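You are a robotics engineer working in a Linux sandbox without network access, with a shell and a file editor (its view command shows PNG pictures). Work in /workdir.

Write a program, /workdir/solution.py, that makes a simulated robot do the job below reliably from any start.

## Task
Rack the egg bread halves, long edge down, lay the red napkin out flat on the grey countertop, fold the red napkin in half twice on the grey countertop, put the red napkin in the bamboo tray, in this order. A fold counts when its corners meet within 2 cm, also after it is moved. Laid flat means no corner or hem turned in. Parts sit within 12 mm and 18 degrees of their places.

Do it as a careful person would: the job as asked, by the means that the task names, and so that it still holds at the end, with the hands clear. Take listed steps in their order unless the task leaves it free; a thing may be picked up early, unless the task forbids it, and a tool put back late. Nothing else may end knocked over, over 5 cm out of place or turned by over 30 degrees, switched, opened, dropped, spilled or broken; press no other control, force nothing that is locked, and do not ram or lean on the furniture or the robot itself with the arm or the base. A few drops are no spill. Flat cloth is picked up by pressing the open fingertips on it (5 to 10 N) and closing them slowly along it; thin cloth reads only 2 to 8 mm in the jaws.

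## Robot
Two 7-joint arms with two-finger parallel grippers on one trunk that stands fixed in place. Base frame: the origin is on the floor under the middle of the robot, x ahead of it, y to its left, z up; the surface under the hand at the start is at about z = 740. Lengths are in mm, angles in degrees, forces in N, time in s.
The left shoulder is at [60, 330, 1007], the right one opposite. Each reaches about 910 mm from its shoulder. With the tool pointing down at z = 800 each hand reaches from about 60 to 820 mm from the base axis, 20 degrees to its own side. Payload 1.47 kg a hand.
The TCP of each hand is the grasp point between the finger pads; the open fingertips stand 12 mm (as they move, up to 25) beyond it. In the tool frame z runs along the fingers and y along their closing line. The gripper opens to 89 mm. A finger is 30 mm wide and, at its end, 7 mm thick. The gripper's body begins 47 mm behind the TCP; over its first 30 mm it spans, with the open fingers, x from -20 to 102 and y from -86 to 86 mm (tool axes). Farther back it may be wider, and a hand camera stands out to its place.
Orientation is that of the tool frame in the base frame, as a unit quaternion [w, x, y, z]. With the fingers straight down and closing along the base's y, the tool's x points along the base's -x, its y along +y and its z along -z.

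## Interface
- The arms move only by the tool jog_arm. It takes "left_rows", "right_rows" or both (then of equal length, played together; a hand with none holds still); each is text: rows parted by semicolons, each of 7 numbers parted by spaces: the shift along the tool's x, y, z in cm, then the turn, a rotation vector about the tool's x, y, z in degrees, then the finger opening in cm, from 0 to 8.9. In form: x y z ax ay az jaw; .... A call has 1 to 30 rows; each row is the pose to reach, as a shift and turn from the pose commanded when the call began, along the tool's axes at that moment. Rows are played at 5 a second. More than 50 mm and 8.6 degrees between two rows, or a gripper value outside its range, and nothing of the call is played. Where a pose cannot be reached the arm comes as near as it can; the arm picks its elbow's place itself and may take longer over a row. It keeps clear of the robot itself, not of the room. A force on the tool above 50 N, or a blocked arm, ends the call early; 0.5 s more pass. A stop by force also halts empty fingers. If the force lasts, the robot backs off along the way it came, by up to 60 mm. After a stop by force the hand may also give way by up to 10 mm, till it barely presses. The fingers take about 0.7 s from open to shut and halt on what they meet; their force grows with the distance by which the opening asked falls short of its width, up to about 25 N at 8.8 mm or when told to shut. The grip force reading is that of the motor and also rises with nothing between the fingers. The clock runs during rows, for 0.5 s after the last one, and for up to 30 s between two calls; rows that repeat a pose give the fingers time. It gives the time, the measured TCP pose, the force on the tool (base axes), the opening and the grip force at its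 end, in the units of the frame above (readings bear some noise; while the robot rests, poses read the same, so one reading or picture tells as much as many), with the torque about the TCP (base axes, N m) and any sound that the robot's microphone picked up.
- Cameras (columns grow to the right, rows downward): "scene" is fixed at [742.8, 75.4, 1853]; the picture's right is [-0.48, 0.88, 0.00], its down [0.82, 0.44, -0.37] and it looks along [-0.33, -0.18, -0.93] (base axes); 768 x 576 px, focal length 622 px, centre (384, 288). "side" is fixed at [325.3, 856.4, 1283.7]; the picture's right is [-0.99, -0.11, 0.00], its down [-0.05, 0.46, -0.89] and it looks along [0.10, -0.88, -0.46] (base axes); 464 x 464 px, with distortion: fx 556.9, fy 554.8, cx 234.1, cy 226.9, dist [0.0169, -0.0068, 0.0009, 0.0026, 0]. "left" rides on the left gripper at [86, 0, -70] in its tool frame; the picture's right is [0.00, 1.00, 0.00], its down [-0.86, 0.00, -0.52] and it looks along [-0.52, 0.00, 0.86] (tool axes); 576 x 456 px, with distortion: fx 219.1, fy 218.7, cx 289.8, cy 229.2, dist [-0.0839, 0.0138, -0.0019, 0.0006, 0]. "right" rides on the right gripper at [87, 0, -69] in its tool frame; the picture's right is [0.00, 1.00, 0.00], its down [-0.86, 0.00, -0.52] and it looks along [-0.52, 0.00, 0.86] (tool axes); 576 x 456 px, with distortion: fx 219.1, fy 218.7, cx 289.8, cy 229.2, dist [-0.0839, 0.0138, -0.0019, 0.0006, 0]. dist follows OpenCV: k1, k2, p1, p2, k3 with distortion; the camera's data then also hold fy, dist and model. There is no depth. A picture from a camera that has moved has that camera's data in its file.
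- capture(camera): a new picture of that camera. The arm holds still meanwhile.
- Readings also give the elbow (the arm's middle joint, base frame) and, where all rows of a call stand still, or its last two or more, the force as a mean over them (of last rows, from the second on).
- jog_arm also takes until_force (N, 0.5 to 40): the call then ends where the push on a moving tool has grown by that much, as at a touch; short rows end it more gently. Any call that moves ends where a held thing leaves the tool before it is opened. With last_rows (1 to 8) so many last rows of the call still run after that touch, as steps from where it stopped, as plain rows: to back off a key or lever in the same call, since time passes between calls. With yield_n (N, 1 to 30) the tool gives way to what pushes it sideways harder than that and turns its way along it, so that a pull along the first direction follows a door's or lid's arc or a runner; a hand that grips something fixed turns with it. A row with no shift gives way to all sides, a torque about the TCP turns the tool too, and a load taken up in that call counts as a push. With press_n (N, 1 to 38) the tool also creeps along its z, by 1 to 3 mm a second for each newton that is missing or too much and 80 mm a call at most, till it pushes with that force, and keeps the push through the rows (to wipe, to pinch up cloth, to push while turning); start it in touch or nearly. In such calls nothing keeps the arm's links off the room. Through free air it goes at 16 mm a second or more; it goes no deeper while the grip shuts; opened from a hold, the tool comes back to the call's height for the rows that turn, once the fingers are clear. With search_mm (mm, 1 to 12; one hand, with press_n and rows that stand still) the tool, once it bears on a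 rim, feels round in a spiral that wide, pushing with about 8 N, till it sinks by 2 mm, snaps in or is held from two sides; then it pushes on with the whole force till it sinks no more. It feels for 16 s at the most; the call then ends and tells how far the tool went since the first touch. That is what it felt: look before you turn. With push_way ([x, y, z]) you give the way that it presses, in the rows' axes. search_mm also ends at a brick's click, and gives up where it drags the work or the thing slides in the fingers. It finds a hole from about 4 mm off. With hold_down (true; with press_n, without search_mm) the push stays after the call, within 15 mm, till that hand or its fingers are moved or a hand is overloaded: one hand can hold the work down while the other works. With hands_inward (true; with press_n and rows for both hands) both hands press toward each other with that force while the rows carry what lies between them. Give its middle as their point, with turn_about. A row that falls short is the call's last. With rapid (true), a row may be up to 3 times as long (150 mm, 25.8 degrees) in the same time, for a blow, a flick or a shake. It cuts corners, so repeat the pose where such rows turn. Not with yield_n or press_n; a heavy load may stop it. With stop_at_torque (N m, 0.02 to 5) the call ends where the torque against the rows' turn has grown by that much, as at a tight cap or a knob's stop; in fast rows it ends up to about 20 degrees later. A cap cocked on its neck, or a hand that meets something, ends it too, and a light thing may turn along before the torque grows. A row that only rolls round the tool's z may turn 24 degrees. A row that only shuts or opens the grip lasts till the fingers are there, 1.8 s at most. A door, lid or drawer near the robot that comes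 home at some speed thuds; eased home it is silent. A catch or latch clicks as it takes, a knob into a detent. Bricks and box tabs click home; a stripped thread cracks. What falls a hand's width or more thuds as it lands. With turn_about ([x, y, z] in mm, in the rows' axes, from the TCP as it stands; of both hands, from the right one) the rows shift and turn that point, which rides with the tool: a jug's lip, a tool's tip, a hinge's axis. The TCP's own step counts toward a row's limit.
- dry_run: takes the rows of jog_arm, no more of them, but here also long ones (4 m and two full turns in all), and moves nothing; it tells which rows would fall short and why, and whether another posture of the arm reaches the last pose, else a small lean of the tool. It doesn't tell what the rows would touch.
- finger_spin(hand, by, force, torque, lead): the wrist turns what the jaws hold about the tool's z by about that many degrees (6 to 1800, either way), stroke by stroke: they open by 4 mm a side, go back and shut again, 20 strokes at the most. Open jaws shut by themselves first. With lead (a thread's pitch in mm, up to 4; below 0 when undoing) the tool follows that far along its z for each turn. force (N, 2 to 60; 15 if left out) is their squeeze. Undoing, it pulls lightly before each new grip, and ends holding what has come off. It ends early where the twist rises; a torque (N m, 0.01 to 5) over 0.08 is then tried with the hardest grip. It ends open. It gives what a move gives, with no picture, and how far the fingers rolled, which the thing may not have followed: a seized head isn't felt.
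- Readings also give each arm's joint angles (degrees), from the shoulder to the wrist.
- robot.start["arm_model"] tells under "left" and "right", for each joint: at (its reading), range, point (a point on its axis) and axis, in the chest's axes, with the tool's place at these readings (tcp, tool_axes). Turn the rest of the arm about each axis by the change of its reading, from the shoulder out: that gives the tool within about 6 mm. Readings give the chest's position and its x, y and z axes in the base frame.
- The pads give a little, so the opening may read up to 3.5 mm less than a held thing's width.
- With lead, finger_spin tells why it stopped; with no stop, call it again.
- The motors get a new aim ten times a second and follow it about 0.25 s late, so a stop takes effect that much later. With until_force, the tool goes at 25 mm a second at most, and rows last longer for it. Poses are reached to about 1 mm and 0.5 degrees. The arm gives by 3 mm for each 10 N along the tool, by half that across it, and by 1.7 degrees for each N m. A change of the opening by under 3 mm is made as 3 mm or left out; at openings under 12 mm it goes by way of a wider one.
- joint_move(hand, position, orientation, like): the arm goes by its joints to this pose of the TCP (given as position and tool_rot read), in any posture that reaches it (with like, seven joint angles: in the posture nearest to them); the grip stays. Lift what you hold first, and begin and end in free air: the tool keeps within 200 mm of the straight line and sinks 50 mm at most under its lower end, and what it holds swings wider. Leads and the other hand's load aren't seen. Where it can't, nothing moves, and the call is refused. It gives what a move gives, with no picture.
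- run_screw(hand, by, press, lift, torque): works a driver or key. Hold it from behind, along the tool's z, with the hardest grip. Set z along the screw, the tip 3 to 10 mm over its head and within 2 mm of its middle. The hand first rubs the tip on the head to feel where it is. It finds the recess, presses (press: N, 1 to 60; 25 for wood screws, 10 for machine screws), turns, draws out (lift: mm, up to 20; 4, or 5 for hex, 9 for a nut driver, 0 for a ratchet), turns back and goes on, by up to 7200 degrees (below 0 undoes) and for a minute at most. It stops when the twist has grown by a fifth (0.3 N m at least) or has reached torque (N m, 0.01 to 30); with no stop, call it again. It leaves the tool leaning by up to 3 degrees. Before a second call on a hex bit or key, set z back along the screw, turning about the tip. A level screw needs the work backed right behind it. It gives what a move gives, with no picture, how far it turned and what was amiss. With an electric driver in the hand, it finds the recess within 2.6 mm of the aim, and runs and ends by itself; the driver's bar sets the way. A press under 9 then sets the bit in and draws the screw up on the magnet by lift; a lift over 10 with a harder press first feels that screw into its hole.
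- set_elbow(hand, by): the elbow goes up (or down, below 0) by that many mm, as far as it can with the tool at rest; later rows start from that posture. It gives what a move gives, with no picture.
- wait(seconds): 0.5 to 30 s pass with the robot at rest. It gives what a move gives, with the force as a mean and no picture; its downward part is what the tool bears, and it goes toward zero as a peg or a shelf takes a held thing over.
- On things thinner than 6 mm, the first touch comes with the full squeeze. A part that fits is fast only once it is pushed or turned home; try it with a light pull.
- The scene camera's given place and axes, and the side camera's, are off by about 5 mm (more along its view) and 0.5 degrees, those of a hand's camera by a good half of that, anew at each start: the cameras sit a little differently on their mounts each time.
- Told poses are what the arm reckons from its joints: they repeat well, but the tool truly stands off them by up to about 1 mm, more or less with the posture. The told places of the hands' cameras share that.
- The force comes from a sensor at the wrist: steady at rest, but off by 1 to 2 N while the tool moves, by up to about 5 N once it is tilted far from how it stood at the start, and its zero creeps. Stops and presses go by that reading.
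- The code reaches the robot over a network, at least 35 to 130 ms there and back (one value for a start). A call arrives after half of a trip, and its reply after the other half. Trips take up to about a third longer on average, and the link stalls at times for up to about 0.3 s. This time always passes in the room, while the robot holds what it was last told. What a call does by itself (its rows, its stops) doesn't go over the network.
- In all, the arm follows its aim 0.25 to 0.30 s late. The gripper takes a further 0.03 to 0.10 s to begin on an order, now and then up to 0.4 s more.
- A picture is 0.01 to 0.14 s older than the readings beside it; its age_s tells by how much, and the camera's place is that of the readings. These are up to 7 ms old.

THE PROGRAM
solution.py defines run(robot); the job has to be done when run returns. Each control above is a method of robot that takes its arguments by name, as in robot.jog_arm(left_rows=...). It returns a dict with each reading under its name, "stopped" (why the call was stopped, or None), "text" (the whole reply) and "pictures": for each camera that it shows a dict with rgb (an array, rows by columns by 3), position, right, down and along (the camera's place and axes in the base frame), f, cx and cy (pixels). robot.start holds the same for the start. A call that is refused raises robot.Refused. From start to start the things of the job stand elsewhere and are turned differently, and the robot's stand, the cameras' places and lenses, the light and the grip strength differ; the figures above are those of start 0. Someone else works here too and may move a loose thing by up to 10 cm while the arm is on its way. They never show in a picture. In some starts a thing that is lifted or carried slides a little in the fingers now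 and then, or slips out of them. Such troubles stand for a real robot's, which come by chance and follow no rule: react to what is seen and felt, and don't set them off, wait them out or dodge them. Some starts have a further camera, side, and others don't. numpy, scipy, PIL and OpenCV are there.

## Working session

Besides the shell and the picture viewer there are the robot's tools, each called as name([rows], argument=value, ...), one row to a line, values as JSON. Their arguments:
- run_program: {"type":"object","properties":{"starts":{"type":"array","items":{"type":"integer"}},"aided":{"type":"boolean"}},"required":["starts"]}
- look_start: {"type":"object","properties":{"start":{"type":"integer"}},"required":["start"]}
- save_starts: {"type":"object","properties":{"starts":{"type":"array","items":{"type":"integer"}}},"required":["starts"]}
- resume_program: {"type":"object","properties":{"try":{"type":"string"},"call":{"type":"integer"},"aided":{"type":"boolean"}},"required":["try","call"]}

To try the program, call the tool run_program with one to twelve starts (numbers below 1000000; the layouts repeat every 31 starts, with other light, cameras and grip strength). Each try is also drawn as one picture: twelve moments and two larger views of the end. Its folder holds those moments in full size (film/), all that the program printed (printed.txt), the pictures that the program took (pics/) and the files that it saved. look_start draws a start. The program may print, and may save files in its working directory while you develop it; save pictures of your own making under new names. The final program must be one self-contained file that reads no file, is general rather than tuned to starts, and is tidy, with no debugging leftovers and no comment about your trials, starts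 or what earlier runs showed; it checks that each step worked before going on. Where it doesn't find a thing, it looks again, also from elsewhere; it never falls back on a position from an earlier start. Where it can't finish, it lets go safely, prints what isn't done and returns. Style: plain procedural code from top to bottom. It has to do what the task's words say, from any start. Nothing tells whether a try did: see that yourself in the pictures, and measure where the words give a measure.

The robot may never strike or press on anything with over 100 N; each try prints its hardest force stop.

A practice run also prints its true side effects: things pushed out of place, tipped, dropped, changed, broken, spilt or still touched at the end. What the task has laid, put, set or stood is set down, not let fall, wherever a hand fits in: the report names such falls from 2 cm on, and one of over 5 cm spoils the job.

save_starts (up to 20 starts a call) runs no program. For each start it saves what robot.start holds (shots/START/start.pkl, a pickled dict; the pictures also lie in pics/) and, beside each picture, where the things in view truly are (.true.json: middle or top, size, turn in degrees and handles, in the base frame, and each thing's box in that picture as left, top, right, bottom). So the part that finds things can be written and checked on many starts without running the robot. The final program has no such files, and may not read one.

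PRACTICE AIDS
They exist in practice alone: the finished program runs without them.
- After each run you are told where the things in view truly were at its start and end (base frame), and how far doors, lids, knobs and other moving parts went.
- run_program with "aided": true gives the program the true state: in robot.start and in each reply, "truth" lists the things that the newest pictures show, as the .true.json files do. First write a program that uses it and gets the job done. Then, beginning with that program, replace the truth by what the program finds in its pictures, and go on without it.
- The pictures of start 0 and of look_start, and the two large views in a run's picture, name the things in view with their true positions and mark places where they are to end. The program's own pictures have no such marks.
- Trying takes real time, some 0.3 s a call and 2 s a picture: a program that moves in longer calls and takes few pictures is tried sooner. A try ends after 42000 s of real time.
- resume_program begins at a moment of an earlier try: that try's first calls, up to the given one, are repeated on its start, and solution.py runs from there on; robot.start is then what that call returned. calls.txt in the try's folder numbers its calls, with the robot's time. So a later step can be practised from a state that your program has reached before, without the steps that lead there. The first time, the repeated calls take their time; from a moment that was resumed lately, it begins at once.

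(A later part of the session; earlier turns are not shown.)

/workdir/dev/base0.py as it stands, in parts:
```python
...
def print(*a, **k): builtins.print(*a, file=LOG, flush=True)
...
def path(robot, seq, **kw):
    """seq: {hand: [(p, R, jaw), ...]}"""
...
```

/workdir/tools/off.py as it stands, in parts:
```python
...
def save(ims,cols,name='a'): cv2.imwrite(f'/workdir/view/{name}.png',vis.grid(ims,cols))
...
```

View /workdir/runs/040_start403/film.png

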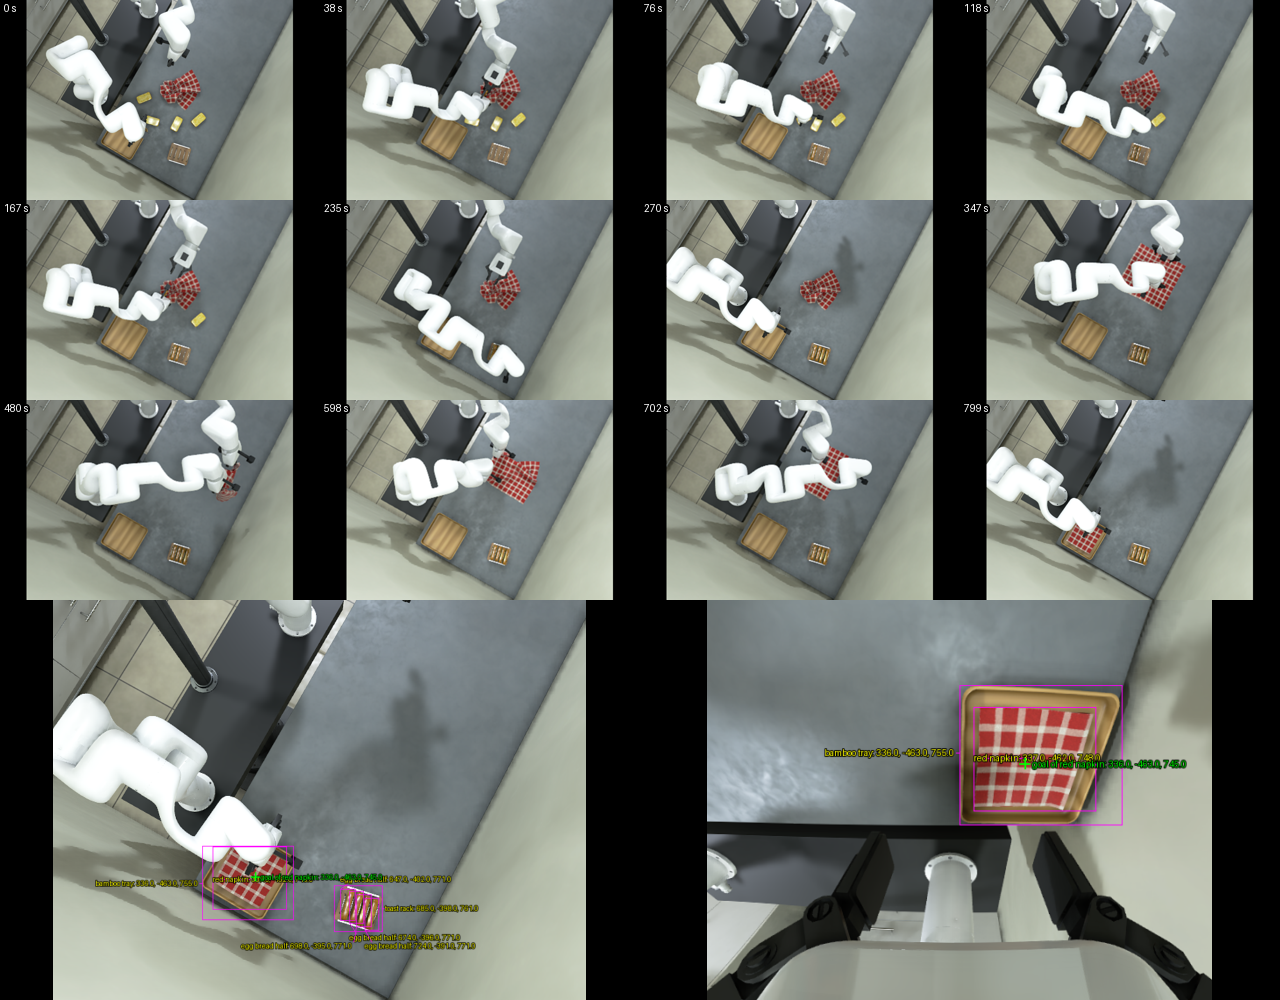

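```bash
cd /workdir && python3 - <<'E'
from PIL import Image, ImageDraw
import glob, os
for st, lim in ((403, 190), (409, 215)):
    fs = [f for f in sorted(glob.glob(f'runs/040_start{st}/pics/*_right.png')) if 0 < int(os.path.basename(f).split('_')[0]) < lim]
    W, H = 288, 228; n = 6
    im = Image.new('RGB', (W * n, H * ((len(fs) + n - 1) // n)))
    for k, f in enumerate(fs):
        p = Image.open(f).convert('RGB').resize((W, H)); ImageDraw.Draw(p).text((3, 3), os.path.basename(f), fill='red'); im.paste(p, (k % n * W, k // n * H))
    im.save(f'view/b{st}.png'); print(st, len(fs))
E
for s in 403 409; do echo == $s; awk '{printf "%s:%s%s ", $1, $2, substr($4,1,3)} NR>=165{exit}' runs/040_start$s/calls.txt; echo; done; grep -rl "10:10" /workdir/runs/039* /workdir/runs/040* --include=*.txt 2>/dev/null | head
```

```text
403 19
409 25
== 403
1:7.6joi 2:11.4joi 3:12.3jog 4:12.4cap 5:14.3jog 6:16.4joi 7:17.7jog 8:17.8cap 9:19.1jog 10:20.9jog 11:22.2jog 12:23.6jog 13:24.7jog 14:26.9joi 15:28.4jog 16:29.7jog 17:30.9jog 18:32.0jog 19:35.0jog 20:36.3jog 21:37.6jog 22:38.8jog 23:40.0jog 24:44.1joi 25:45.1jog 26:45.2cap 27:46.4jog 28:50.4jog 29:51.6jog 30:53.2jog 31:53.3cap 32:56.7jog 33:59.0joi 34:60.3jog 35:60.4cap 36:61.6jog 37:63.5jog 38:64.7jog 39:66.2jog 40:67.2jog 41:68.3jog 42:68.4cap 43:69.9jog 44:70.0cap 45:71.2jog 46:73.1jog 47:74.7jog 48:76.3jog 49:77.6jog 50:78.5jog 51:79.5jog 52:79.6cap 53:81.6jog 54:81.7cap 55:83.1jog 56:84.9jog 57:86.7jog 58:88.2jog 59:89.2jog 60:91.1joi 61:92.5jog 62:93.8jog 63:95.5jog 64:96.5jog 65:100.2jog 66:101.4jog 67:102.9jog 68:104.1jog 69:105.2jog 70:109.2joi 71:110.4jog 72:111.4jog 73:114.4jog 74:118.2joi 75:119.5jog 76:119.6cap 77:120.9jog 78:122.7jog 79:124.0jog 80:125.6jog 81:127.5jog 82:129.0joi 83:131.2jog 84:132.7jog 85:134.0jog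 86:135.0jog 87:138.1jog 88:139.4jog 89:141.2jog 90:142.4jog 91:143.7jog 92:147.8joi 93:148.8jog 94:148.9cap 95:150.2jog 96:151.6jog 97:152.7jog 98:152.8cap 99:154.0jog 100:155.3jog 101:156.4jog 102:156.5cap 103:157.7jog 104:159.1jog 105:160.7jog 106:161.8jog 107:166.6joi 108:168.1jog 109:169.5jog 110:170.8jog 111:171.8jog 112:172.7jog 113:175.2joi 114:176.4jog 115:176.5cap 116:179.6joi 117:181.1jog 118:182.3jog 119:183.6jog 120:184.8jog 121:186.1jog 122:190.2joi 123:191.4jog 124:191.5cap 125:192.8jog 126:196.8jog 127:198.0jog 128:199.7jog 129:199.8cap 130:203.2jog 131:206.5joi 132:207.7jog 133:207.8cap 134:209.2jog 135:211.0jog 136:212.3jog 137:213.7jog 138:214.8jog 139:217.0joi 140:218.5jog 141:220.3jog 142:221.6jog 143:222.6jog 144:225.7jog 145:227.0jog 146:228.2jog 147:229.7jog 148:230.9jog 149:235.0joi 150:236.2jog 151:236.3cap 152:237.5jog 153:241.4jog 154:242.6jog 155:244.3jog 156:244.3cap 157:244.8cap 158:245.9jog 159:248.7joi 160:250.2jog 161:252.9joi 162:253.0cap 163:260.6joi 164:260.7cap 165:262.5joi 
== 409
1:7.0joi 2:10.9joi 3:11.8jog 4:11.9cap 5:13.0jog 6:15.4joi 7:16.6jog 8:16.7cap 9:18.0jog 10:19.8jog 11:21.1jog 12:22.6jog 13:23.6jog 14:24.6jog 15:24.8cap 16:26.3jog 17:26.4cap 18:27.8jog 19:29.7jog 20:31.1jog 21:32.6jog 22:33.6jog 23:35.4joi 24:36.8jog 25:38.3jog 26:39.5jog 27:40.6jog 28:43.7jog 29:44.9jog 30:46.4jog 31:47.6jog 32:48.6jog 33:52.4joi 34:53.6jog 35:53.7cap 36:54.9jog 37:58.8jog 38:60.0jog 39:61.7jog 40:61.8cap 41:65.3jog 42:68.9joi 43:70.1jog 44:70.2cap 45:71.4jog 46:73.3jog 47:74.7jog 48:76.2jog 49:77.2jog 50:78.7joi 51:80.3jog 52:81.8jog 53:83.1jog 54:84.1jog 55:87.2jog 56:88.5jog 57:90.5jog 58:91.7jog 59:92.9jog 60:96.6joi 61:97.9jog 62:98.0cap 63:99.2jog 64:102.8jog 65:104.1jog 66:105.7jog 67:105.8cap 68:109.3jog 69:112.0joi 70:113.3jog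 71:113.4cap 72:114.7jog 73:117.3jog 74:118.5jog 75:120.0jog 76:121.0jog 77:124.1joi 78:125.5jog 79:127.0jog 80:128.2jog 81:129.3jog 82:132.9jog 83:134.2jog 84:135.8jog 85:137.0jog 86:138.1jog 87:141.9joi 88:143.2jog 89:144.8jog 90:147.9jog 91:151.5joi 92:153.5jog 93:153.6cap 94:155.0jog 95:156.8jog 96:158.3jog 97:159.9jog 98:161.1jog 99:162.1jog 100:163.2jog 101:163.3cap 102:164.6jog 103:166.5jog 104:167.7jog 105:169.2jog 106:170.2jog 107:171.8joi 108:173.3jog 109:174.5jog 110:175.8jog 111:176.8jog 112:180.4jog 113:181.7jog 114:183.5jog 115:184.7jog 116:185.8jog 117:189.5joi 118:190.7jog 119:190.8cap 120:192.2jog 121:193.6jog 122:194.7jog 123:194.8cap 124:196.0jog 125:197.3jog 126:198.3jog 127:198.4cap 128:199.7jog 129:201.0jog 130:202.0jog 131:203.0jog 132:206.7joi 133:208.2jog 134:209.6jog 135:210.9jog 136:211.9jog 137:212.8jog 138:215.2joi 139:216.4jog 140:216.5cap 141:219.5joi 142:220.3jog 143:221.6jog 144:223.4jog 145:224.6jog 146:225.7jog 147:229.4joi 148:230.7jog 149:230.8cap 150:231.9jog 151:236.0jog 152:237.3jog 153:238.9jog 154:239.0cap 155:239.4cap 156:240.7jog 157:243.3joi 158:244.7jog 159:249.9joi 160:250.1cap 161:251.8joi 162:251.9cap 163:253.8joi 164:253.9cap 165:255.9jog 
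```

View /workdir/view/b403.png

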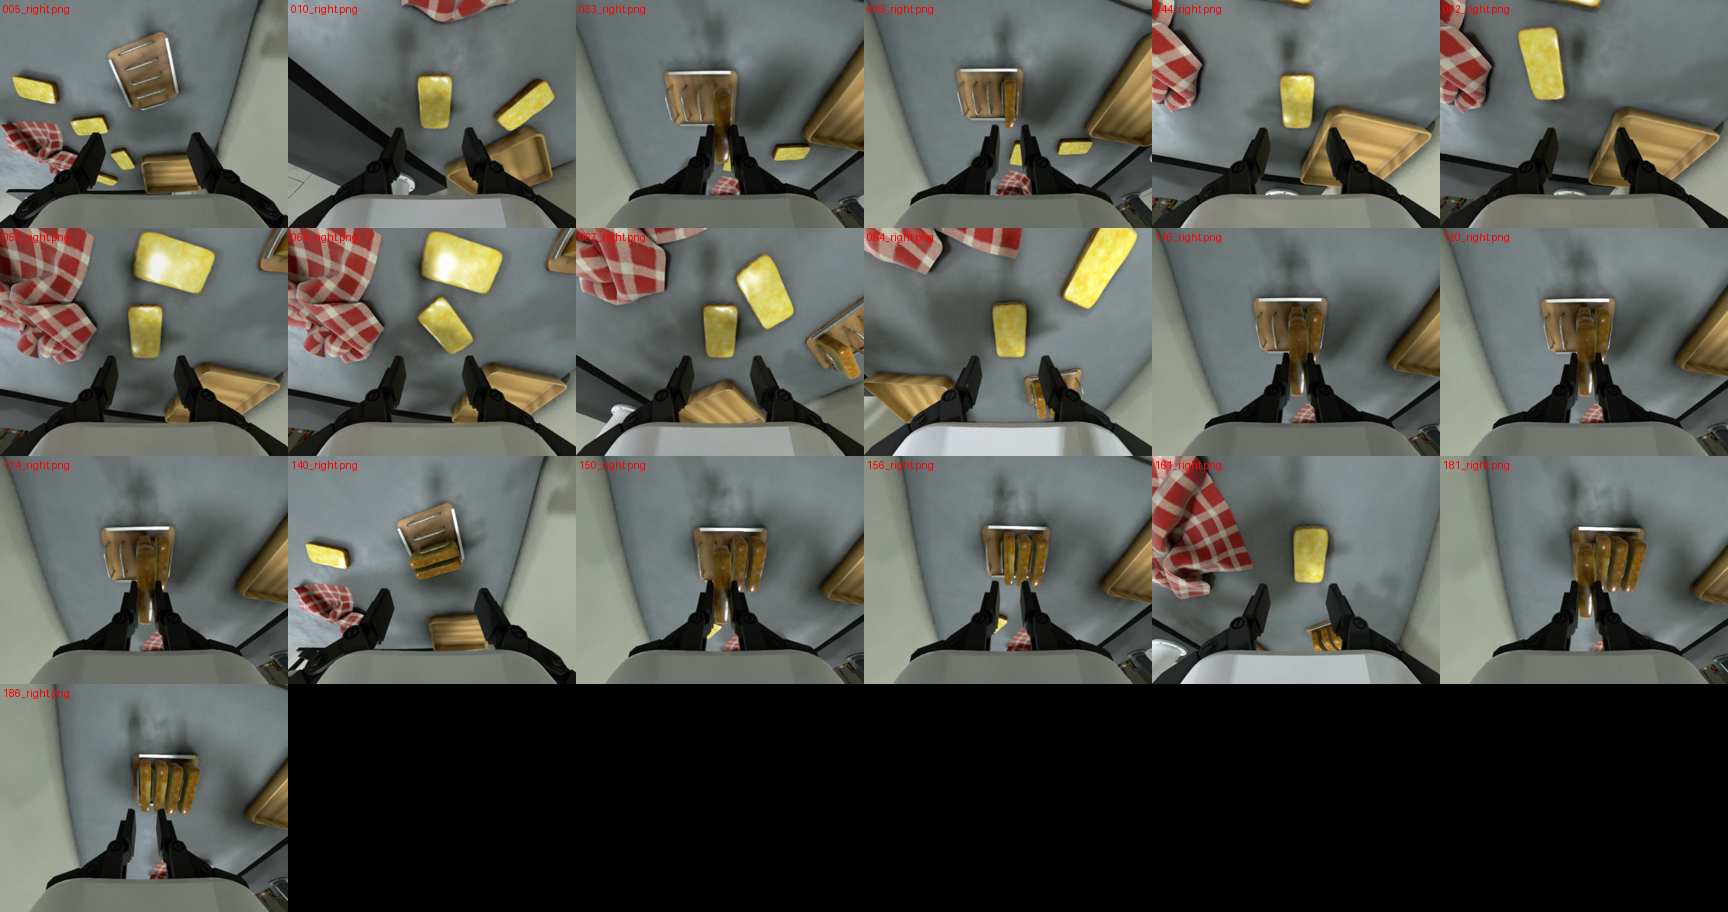

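View /workdir/view/b409.png

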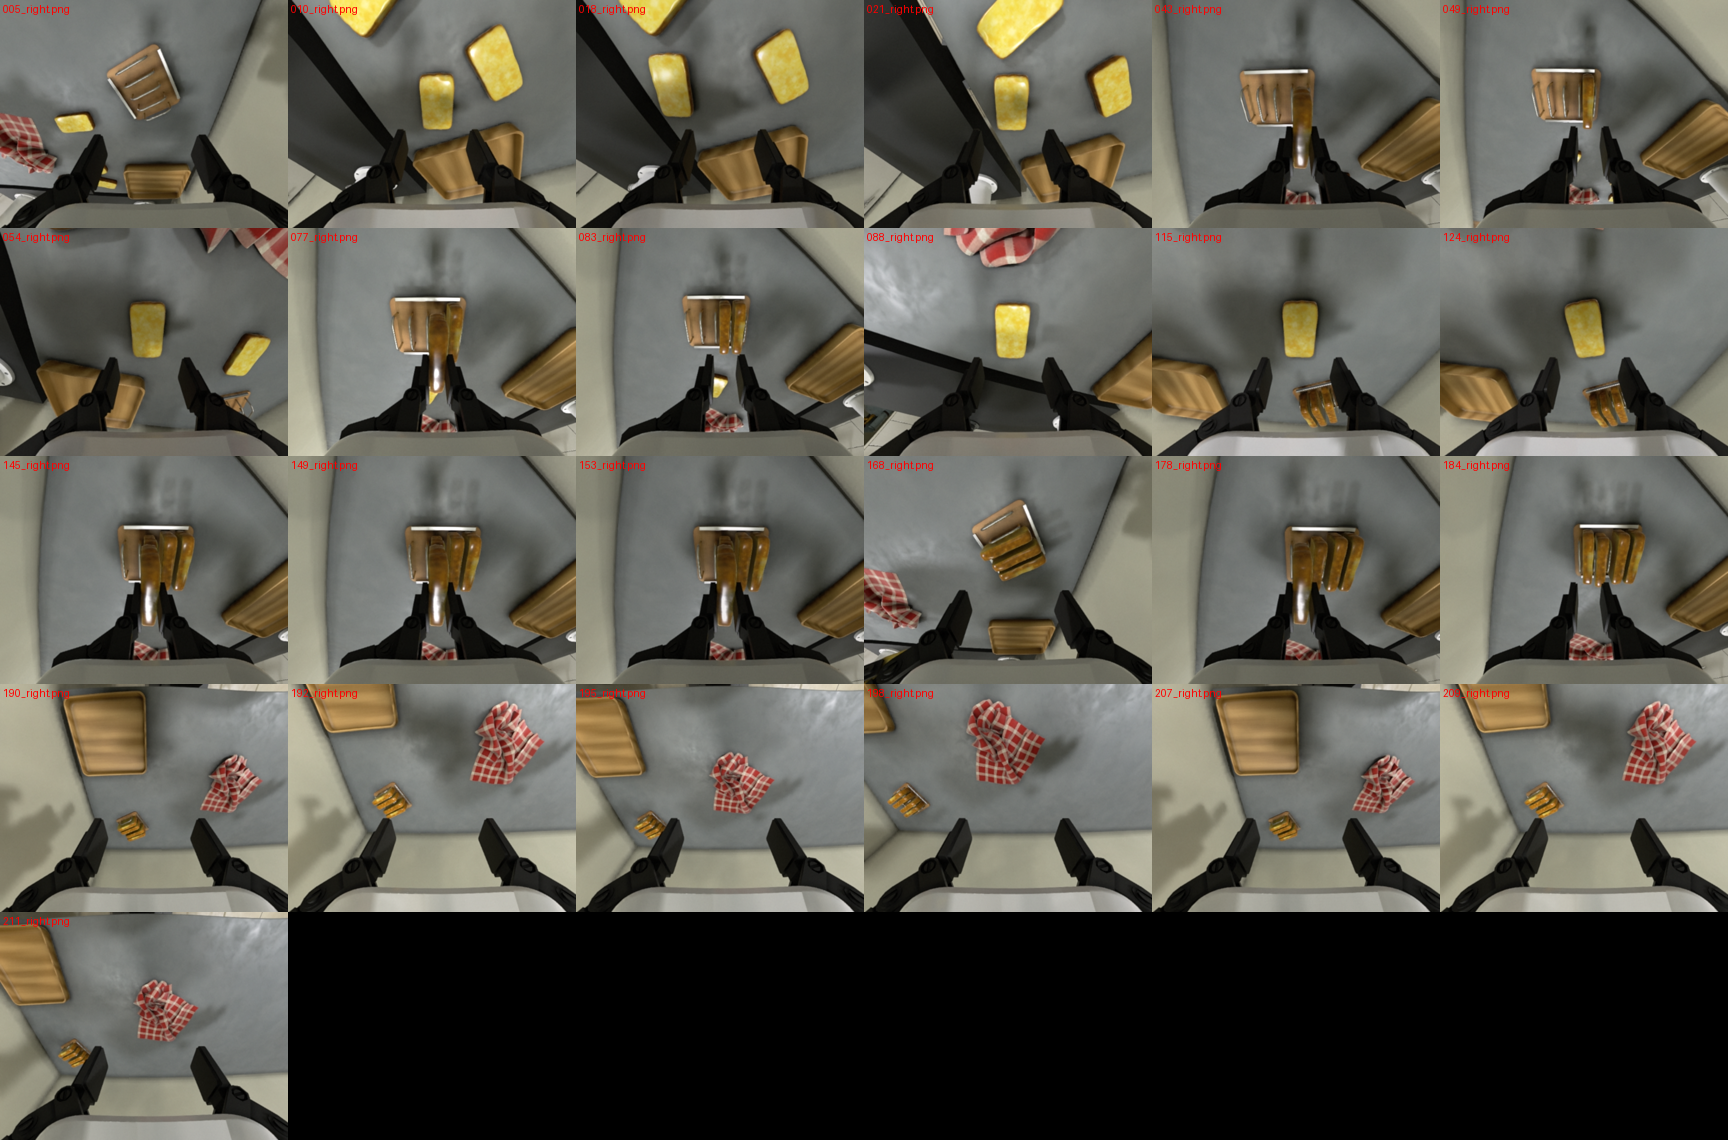

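View /workdir/runs/040_start406/film.png

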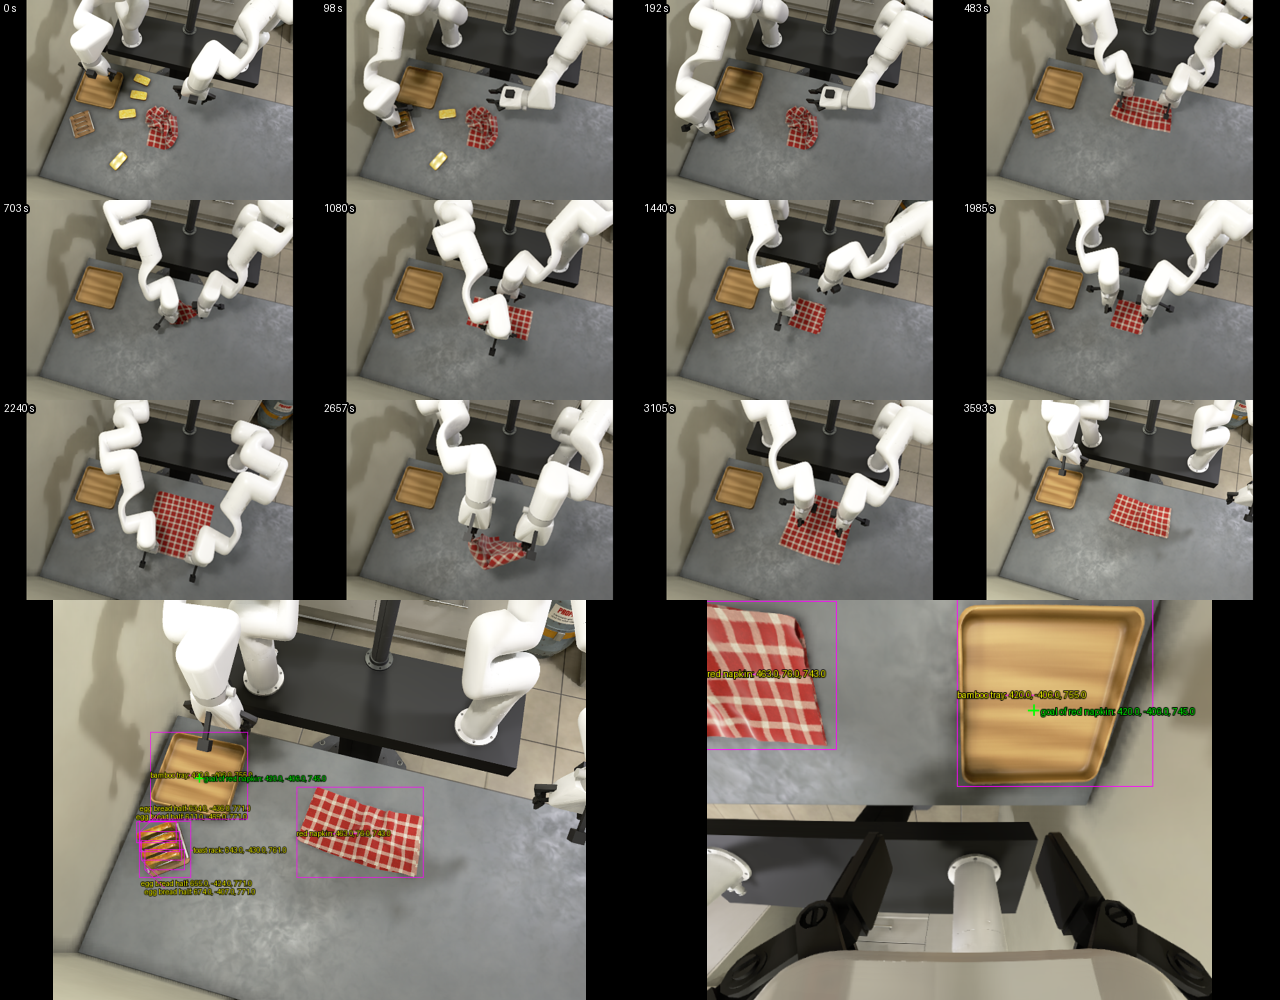

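```bash
cd /workdir && python3 - <<'E'
import numpy as np, itertools, glob, os
D = {
400: ((694,-360,96), [(655,-365,96),(681,-360,95),(706,-359,97),(734,-356,-83)], (364,-461), [(445,-382,747),(446,-383,748),(446,-383,749),(441,-385,746)], (363,-463,-93)),
401: ((740,-370,-101), [(701,-361,-102),(729,-369,-101),(752,-374,-101),(780,-378,79)], (500,-405), [(577,-325,749),(574,-324,746),(576,-322,747),(574,-321,749)], (501,-404,-88)),
402: ((656,-512,-162), [(651,-501,17),(641,-476,-162),(661,-527,18),(672,-548,-159)], (440,-467), [(521,-387,746),(520,-391,746),(517,-384,750),(516,-384,748)], (438,-467,-90)),
403: ((685,-398,-78), [(647,-402,-78),(674,-396,-78),(724,-391,103),(698,-395,102)], (337,-462), [(415,-384,747),(415,-383,746),(420,-381,748),(414,-385,748)], (336,-463,-91)),
404: ((621,-436,73), [(583,-423,73),(610,-433,-107),(634,-439,-107),(658,-446,73)], (404,-409), [(482,-331,747),(478,-332,746),(482,-333,746),(483,-330,754)], (400,-410,-90)),
405: ((722,-412,26), [(703,-380,26),(716,-400,26),(740,-444,27),(729,-425,26)], (497,-433), [(569,-356,746),(569,-346,747),(577,-347,747),(574,-356,755)], (496,-434,-86)),
406: ((643,-430,127), [(611,-455,-53),(634,-436,-53),(655,-424,127),(674,-407,-54)], (463,76), [(546,236,744),(540,241,743),(527,-90,748),(526,-91,748)], (420,-406,-88)),
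407: ((690,-425,-8), [(692,-412,-7),(696,-386,-8),(685,-463,-7),(691,-438,172)], (440,-413), [(522,-331,755),(513,-331,746),(509,-333,747),(517,-333,753)], (438,-413,-89)),
408: ((615,-469,153), [(600,-503,153),(611,-481,153),(622,-459,153),(633,-434,153)], (369,-456), [(450,-376,746),(446,-376,746),(451,-381,746),(447,-378,750)], (369,-458,-91)),
409: ((693,-313,120), [(704,-301,-60),(661,-335,119),(681,-322,-60),(727,-296,119)], (330,-363), [(407,-279,755),(404,-280,746),(404,-278,747),(404,-278,753)], (329,-362,-88)),
410: ((821,-426,40), [(797,-397,-140),(812,-419,-140),(844,-460,40),(831,-437,-140)], (461,-451), [(545,-377,746),(537,-369,747),(540,-369,748),(539,-369,749)], (458,-453,-90)),
411: ((612,-381,-178), [(610,-342,-178),(610,-370,-178),(614,-421,-177),(613,-395,3)], (400,-398), [(484,-321,750),(478,-320,746),(480,-320,747),(482,-320,747)], (397,-398,-94)),
}
w = lambda a, p: (a + p / 2) % p - p / 2
for s, (r, B, c, C, t) in D.items():
    u = np.array([np.cos(np.radians(r[2] + 90)), np.sin(np.radians(r[2] + 90))])
    seats = [np.array(r[:2]) + k * u for k in (39, 13, -13, -39)]
    off = max(min(np.linalg.norm(np.array(b[:2]) - x) for b in B) for x in seats)
    ang = max(abs(w(b[2] - r[2], 180)) for b in B)
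    sp = max(np.linalg.norm(np.subtract(a, b)) for a, b in itertools.combinations(C, 2))
    d = np.mean(C, 0)[:2] - c
    turn = w(np.degrees(np.arctan2(d[1], d[0])) - 45 - t[2], 90)
    first_left = min(int(os.path.basename(f).split('_')[0]) for f in glob.glob(f'runs/040_start{s}/pics/*_left.png') if not os.path.basename(f).startswith('000'))
    n = sum(0 < int(os.path.basename(f).split('_')[0]) < first_left for f in glob.glob(f'runs/040_start{s}/pics/*_right.png'))
    print(s, f'bread off {off:.0f} mm {ang:.0f} deg | napkin corners {sp:.0f} mm, off {np.linalg.norm(np.subtract(c, t[:2])):.0f} mm, turn {turn:.0f} | right pictures before napkin {n}')
E
ls -l --time-style=full-iso runs/040_start*/calls.txt | awk '{print $7, $9}' | cut -c1-8,19-; for s in 400 401 402 403 404 405 406 407 408 409 410 411; do cmp runs/040_start$s/solution.py solution.py; done
```

```text
400 bread off 1 mm 1 deg | napkin corners 6 mm, off 2 mm, turn 2 | right pictures before napkin 13
401 bread off 2 mm 1 deg | napkin corners 5 mm, off 1 mm, turn 0 | right pictures before napkin 14
402 bread off 4 mm 3 deg | napkin corners 9 mm, off 2 mm, turn 1 | right pictures before napkin 15
403 bread off 5 mm 1 deg | napkin corners 7 mm, off 1 mm, turn 1 | right pictures before napkin 27
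404 bread off 2 mm 0 deg | napkin corners 10 mm, off 4 mm, turn 0 | right pictures before napkin 17
405 bread off 4 mm 1 deg | napkin corners 14 mm, off 1 mm, turn -2 | right pictures before napkin 13
406 bread off 2 mm 1 deg | napkin corners 332 mm, off 484 mm, turn 41 | right pictures before napkin 15
407 bread off 3 mm 1 deg | napkin corners 15 mm, off 2 mm, turn 1 | right pictures before napkin 13
408 bread off 3 mm 0 deg | napkin corners 7 mm, off 2 mm, turn 1 | right pictures before napkin 16
409 bread off 6 mm 1 deg | napkin corners 10 mm, off 1 mm, turn 1 | right pictures before napkin 26
410 bread off 5 mm 0 deg | napkin corners 11 mm, off 4 mm, turn 0 | right pictures before napkin 14
411 bread off 3 mm 1 deg | napkin corners 7 mm, off 3 mm, turn 3 | right pictures before napkin 13
00:00:00 runs/040_start400/calls.txt
00:00:00 runs/040_start401/calls.txt
00:00:00 runs/040_start402/calls.txt
00:00:00 runs/040_start403/calls.txt
00:00:00 runs/040_start404/calls.txt
00:00:00 runs/040_start405/calls.txt
00:00:00 runs/040_start406/calls.txt
00:00:00 runs/040_start407/calls.txt
00:00:00 runs/040_start408/calls.txt
00:00:00 runs/040_start409/calls.txt
00:00:00 runs/040_start410/calls.txt
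00:00:00 runs/040_start411/calls.txt
```

```bash
cd /workdir && python3 - <<'E'
from PIL import Image, ImageDraw
import glob, os
S = (401, 402, 404, 406, 408, 410); W, H, n = 192, 152, 9
im = Image.new('RGB', (W * n, H * 2 * len(S)))
num = lambda f: int(os.path.basename(f).split('_')[0])
for r, s in enumerate(S):
    first_left = min(num(f) for f in glob.glob(f'runs/040_start{s}/pics/*_left.png') if num(f))
    fs = sorted((f for f in glob.glob(f'runs/040_start{s}/pics/*_right.png') if 0 < num(f) < first_left), key=num)
    for k, f in enumerate(fs):
        p = Image.open(f).convert('RGB').resize((W, H)); ImageDraw.Draw(p).text((3, 3), f'{s} {num(f)}', fill='red'); im.paste(p, (k % n * W, (2 * r + k // n) * H))
    caps = [int(l.split()[0]) for l in open(f'runs/040_start{s}/calls.txt') if 'capture' in l][:len(fs)]
    print(s, caps)
im.save('view/b_all.png')
E
```

```text
401 [4, 8, 26, 31, 35, 53, 58, 62, 80, 85, 89, 95, 113, 118]
402 [4, 8, 26, 31, 35, 53, 58, 62, 80, 85, 89, 107, 111, 115, 120]
404 [4, 8, 26, 31, 35, 53, 58, 62, 70, 72, 90, 95, 99, 111, 116, 121, 139]
406 [4, 8, 15, 17, 35, 40, 44, 62, 67, 71, 89, 94, 98, 116, 121]
408 [4, 8, 26, 31, 35, 53, 58, 62, 70, 88, 93, 97, 107, 108, 111, 129]
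410 [4, 8, 26, 31, 35, 53, 58, 62, 80, 85, 86, 91, 96, 114]
```

View /workdir/view/b_all.png

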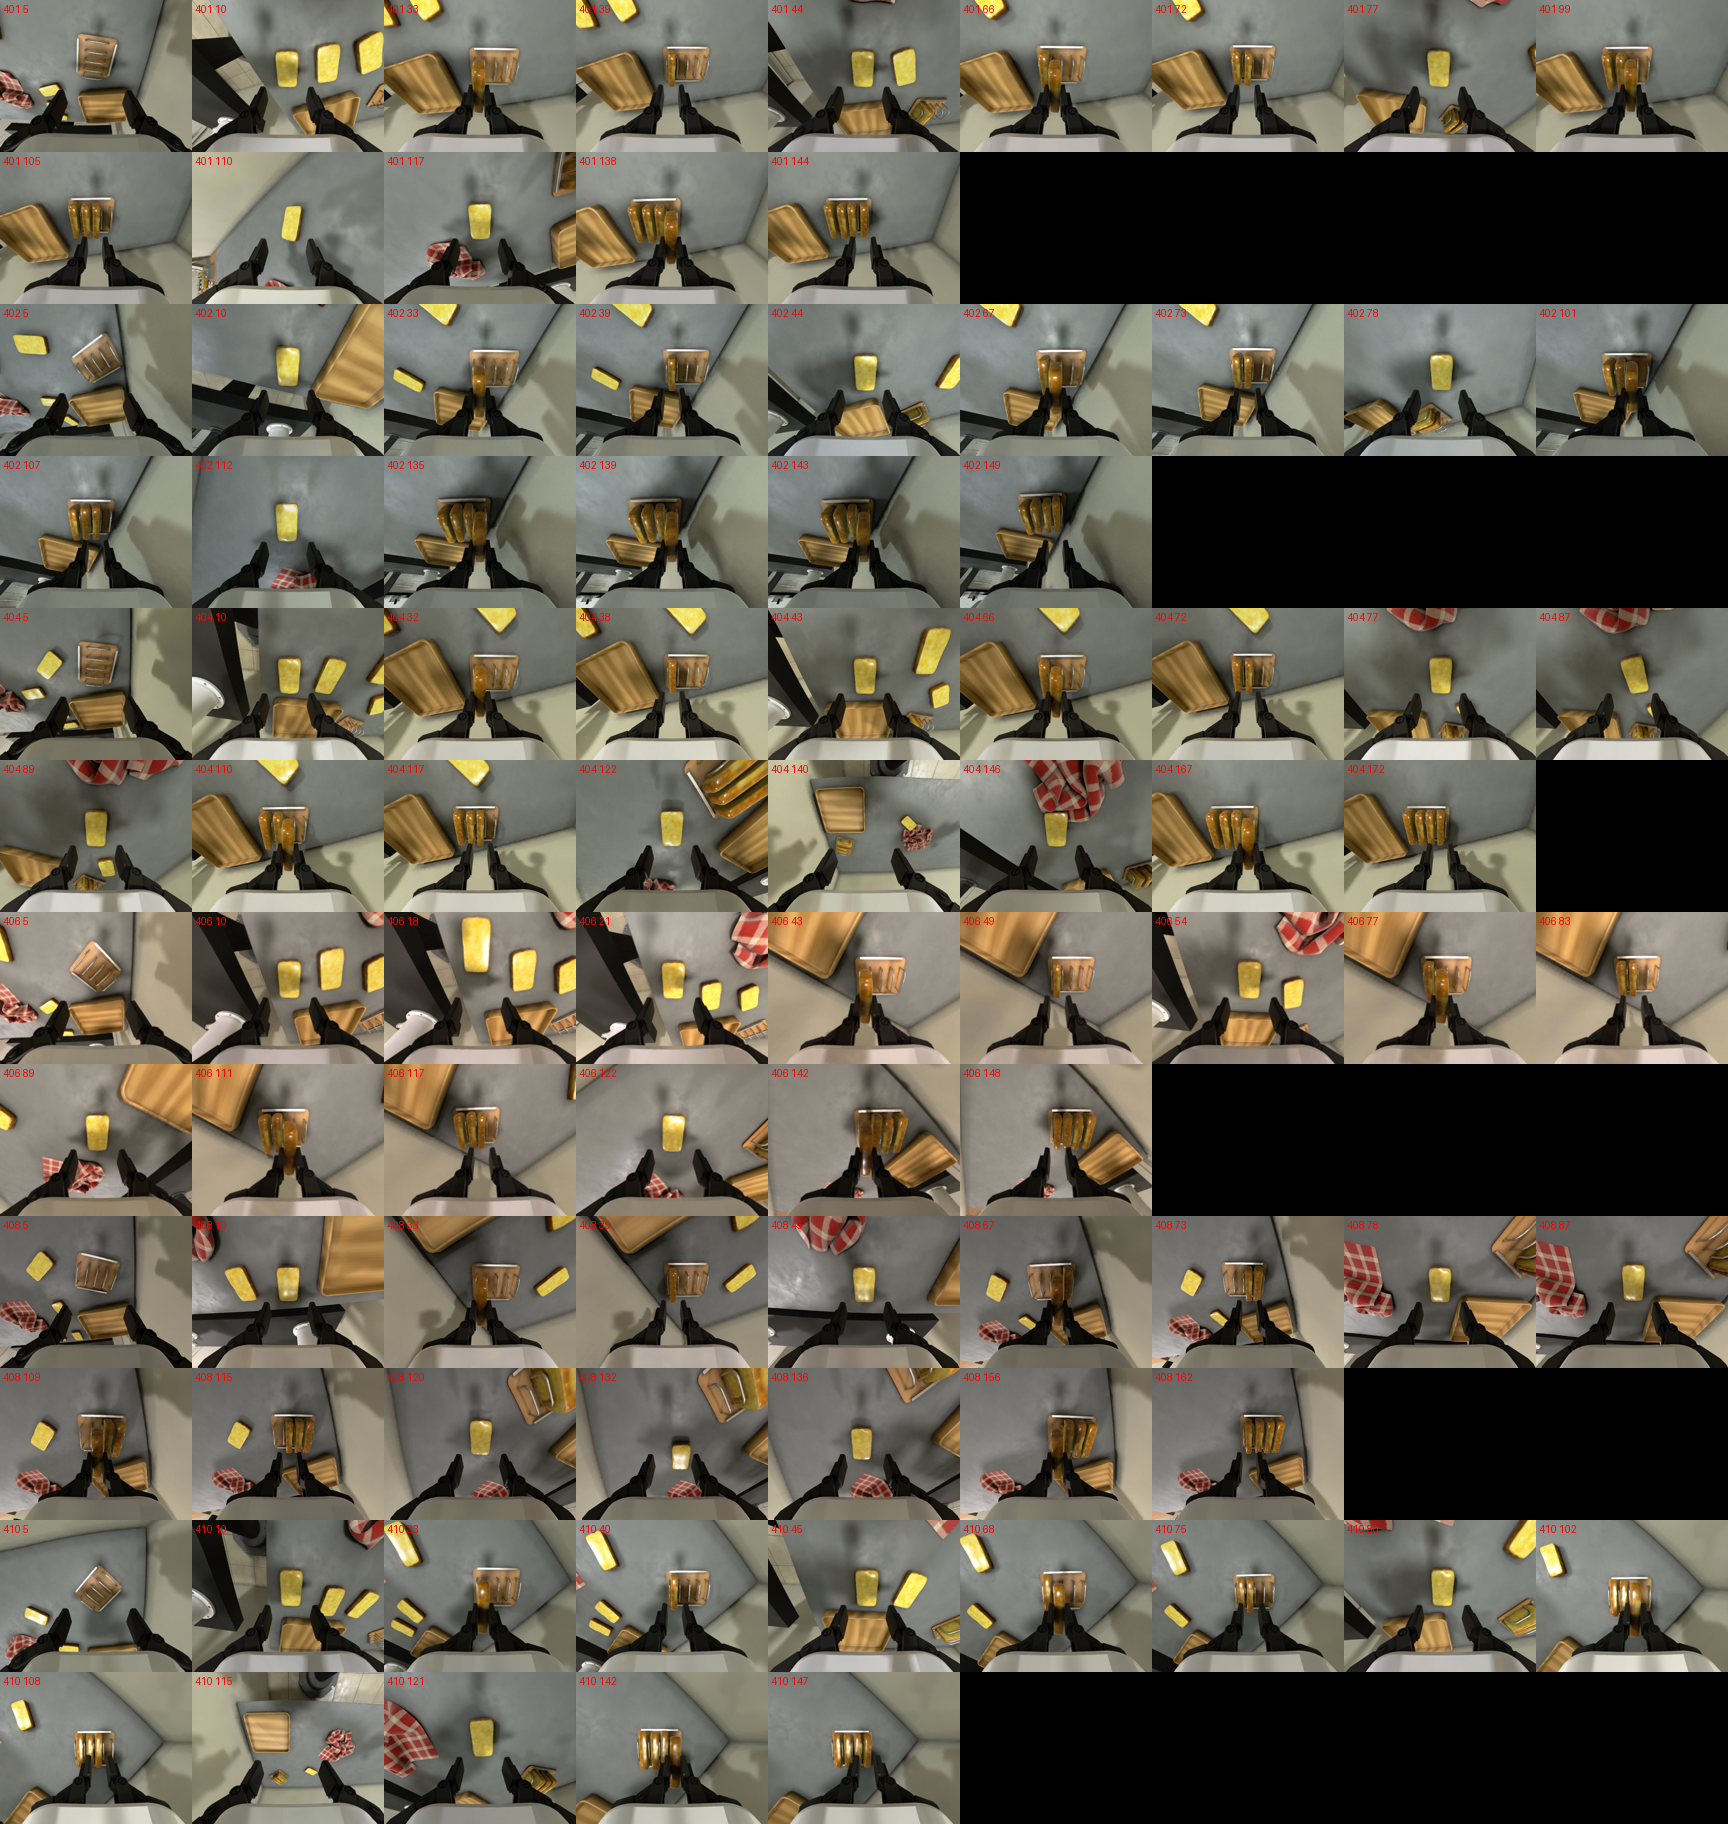

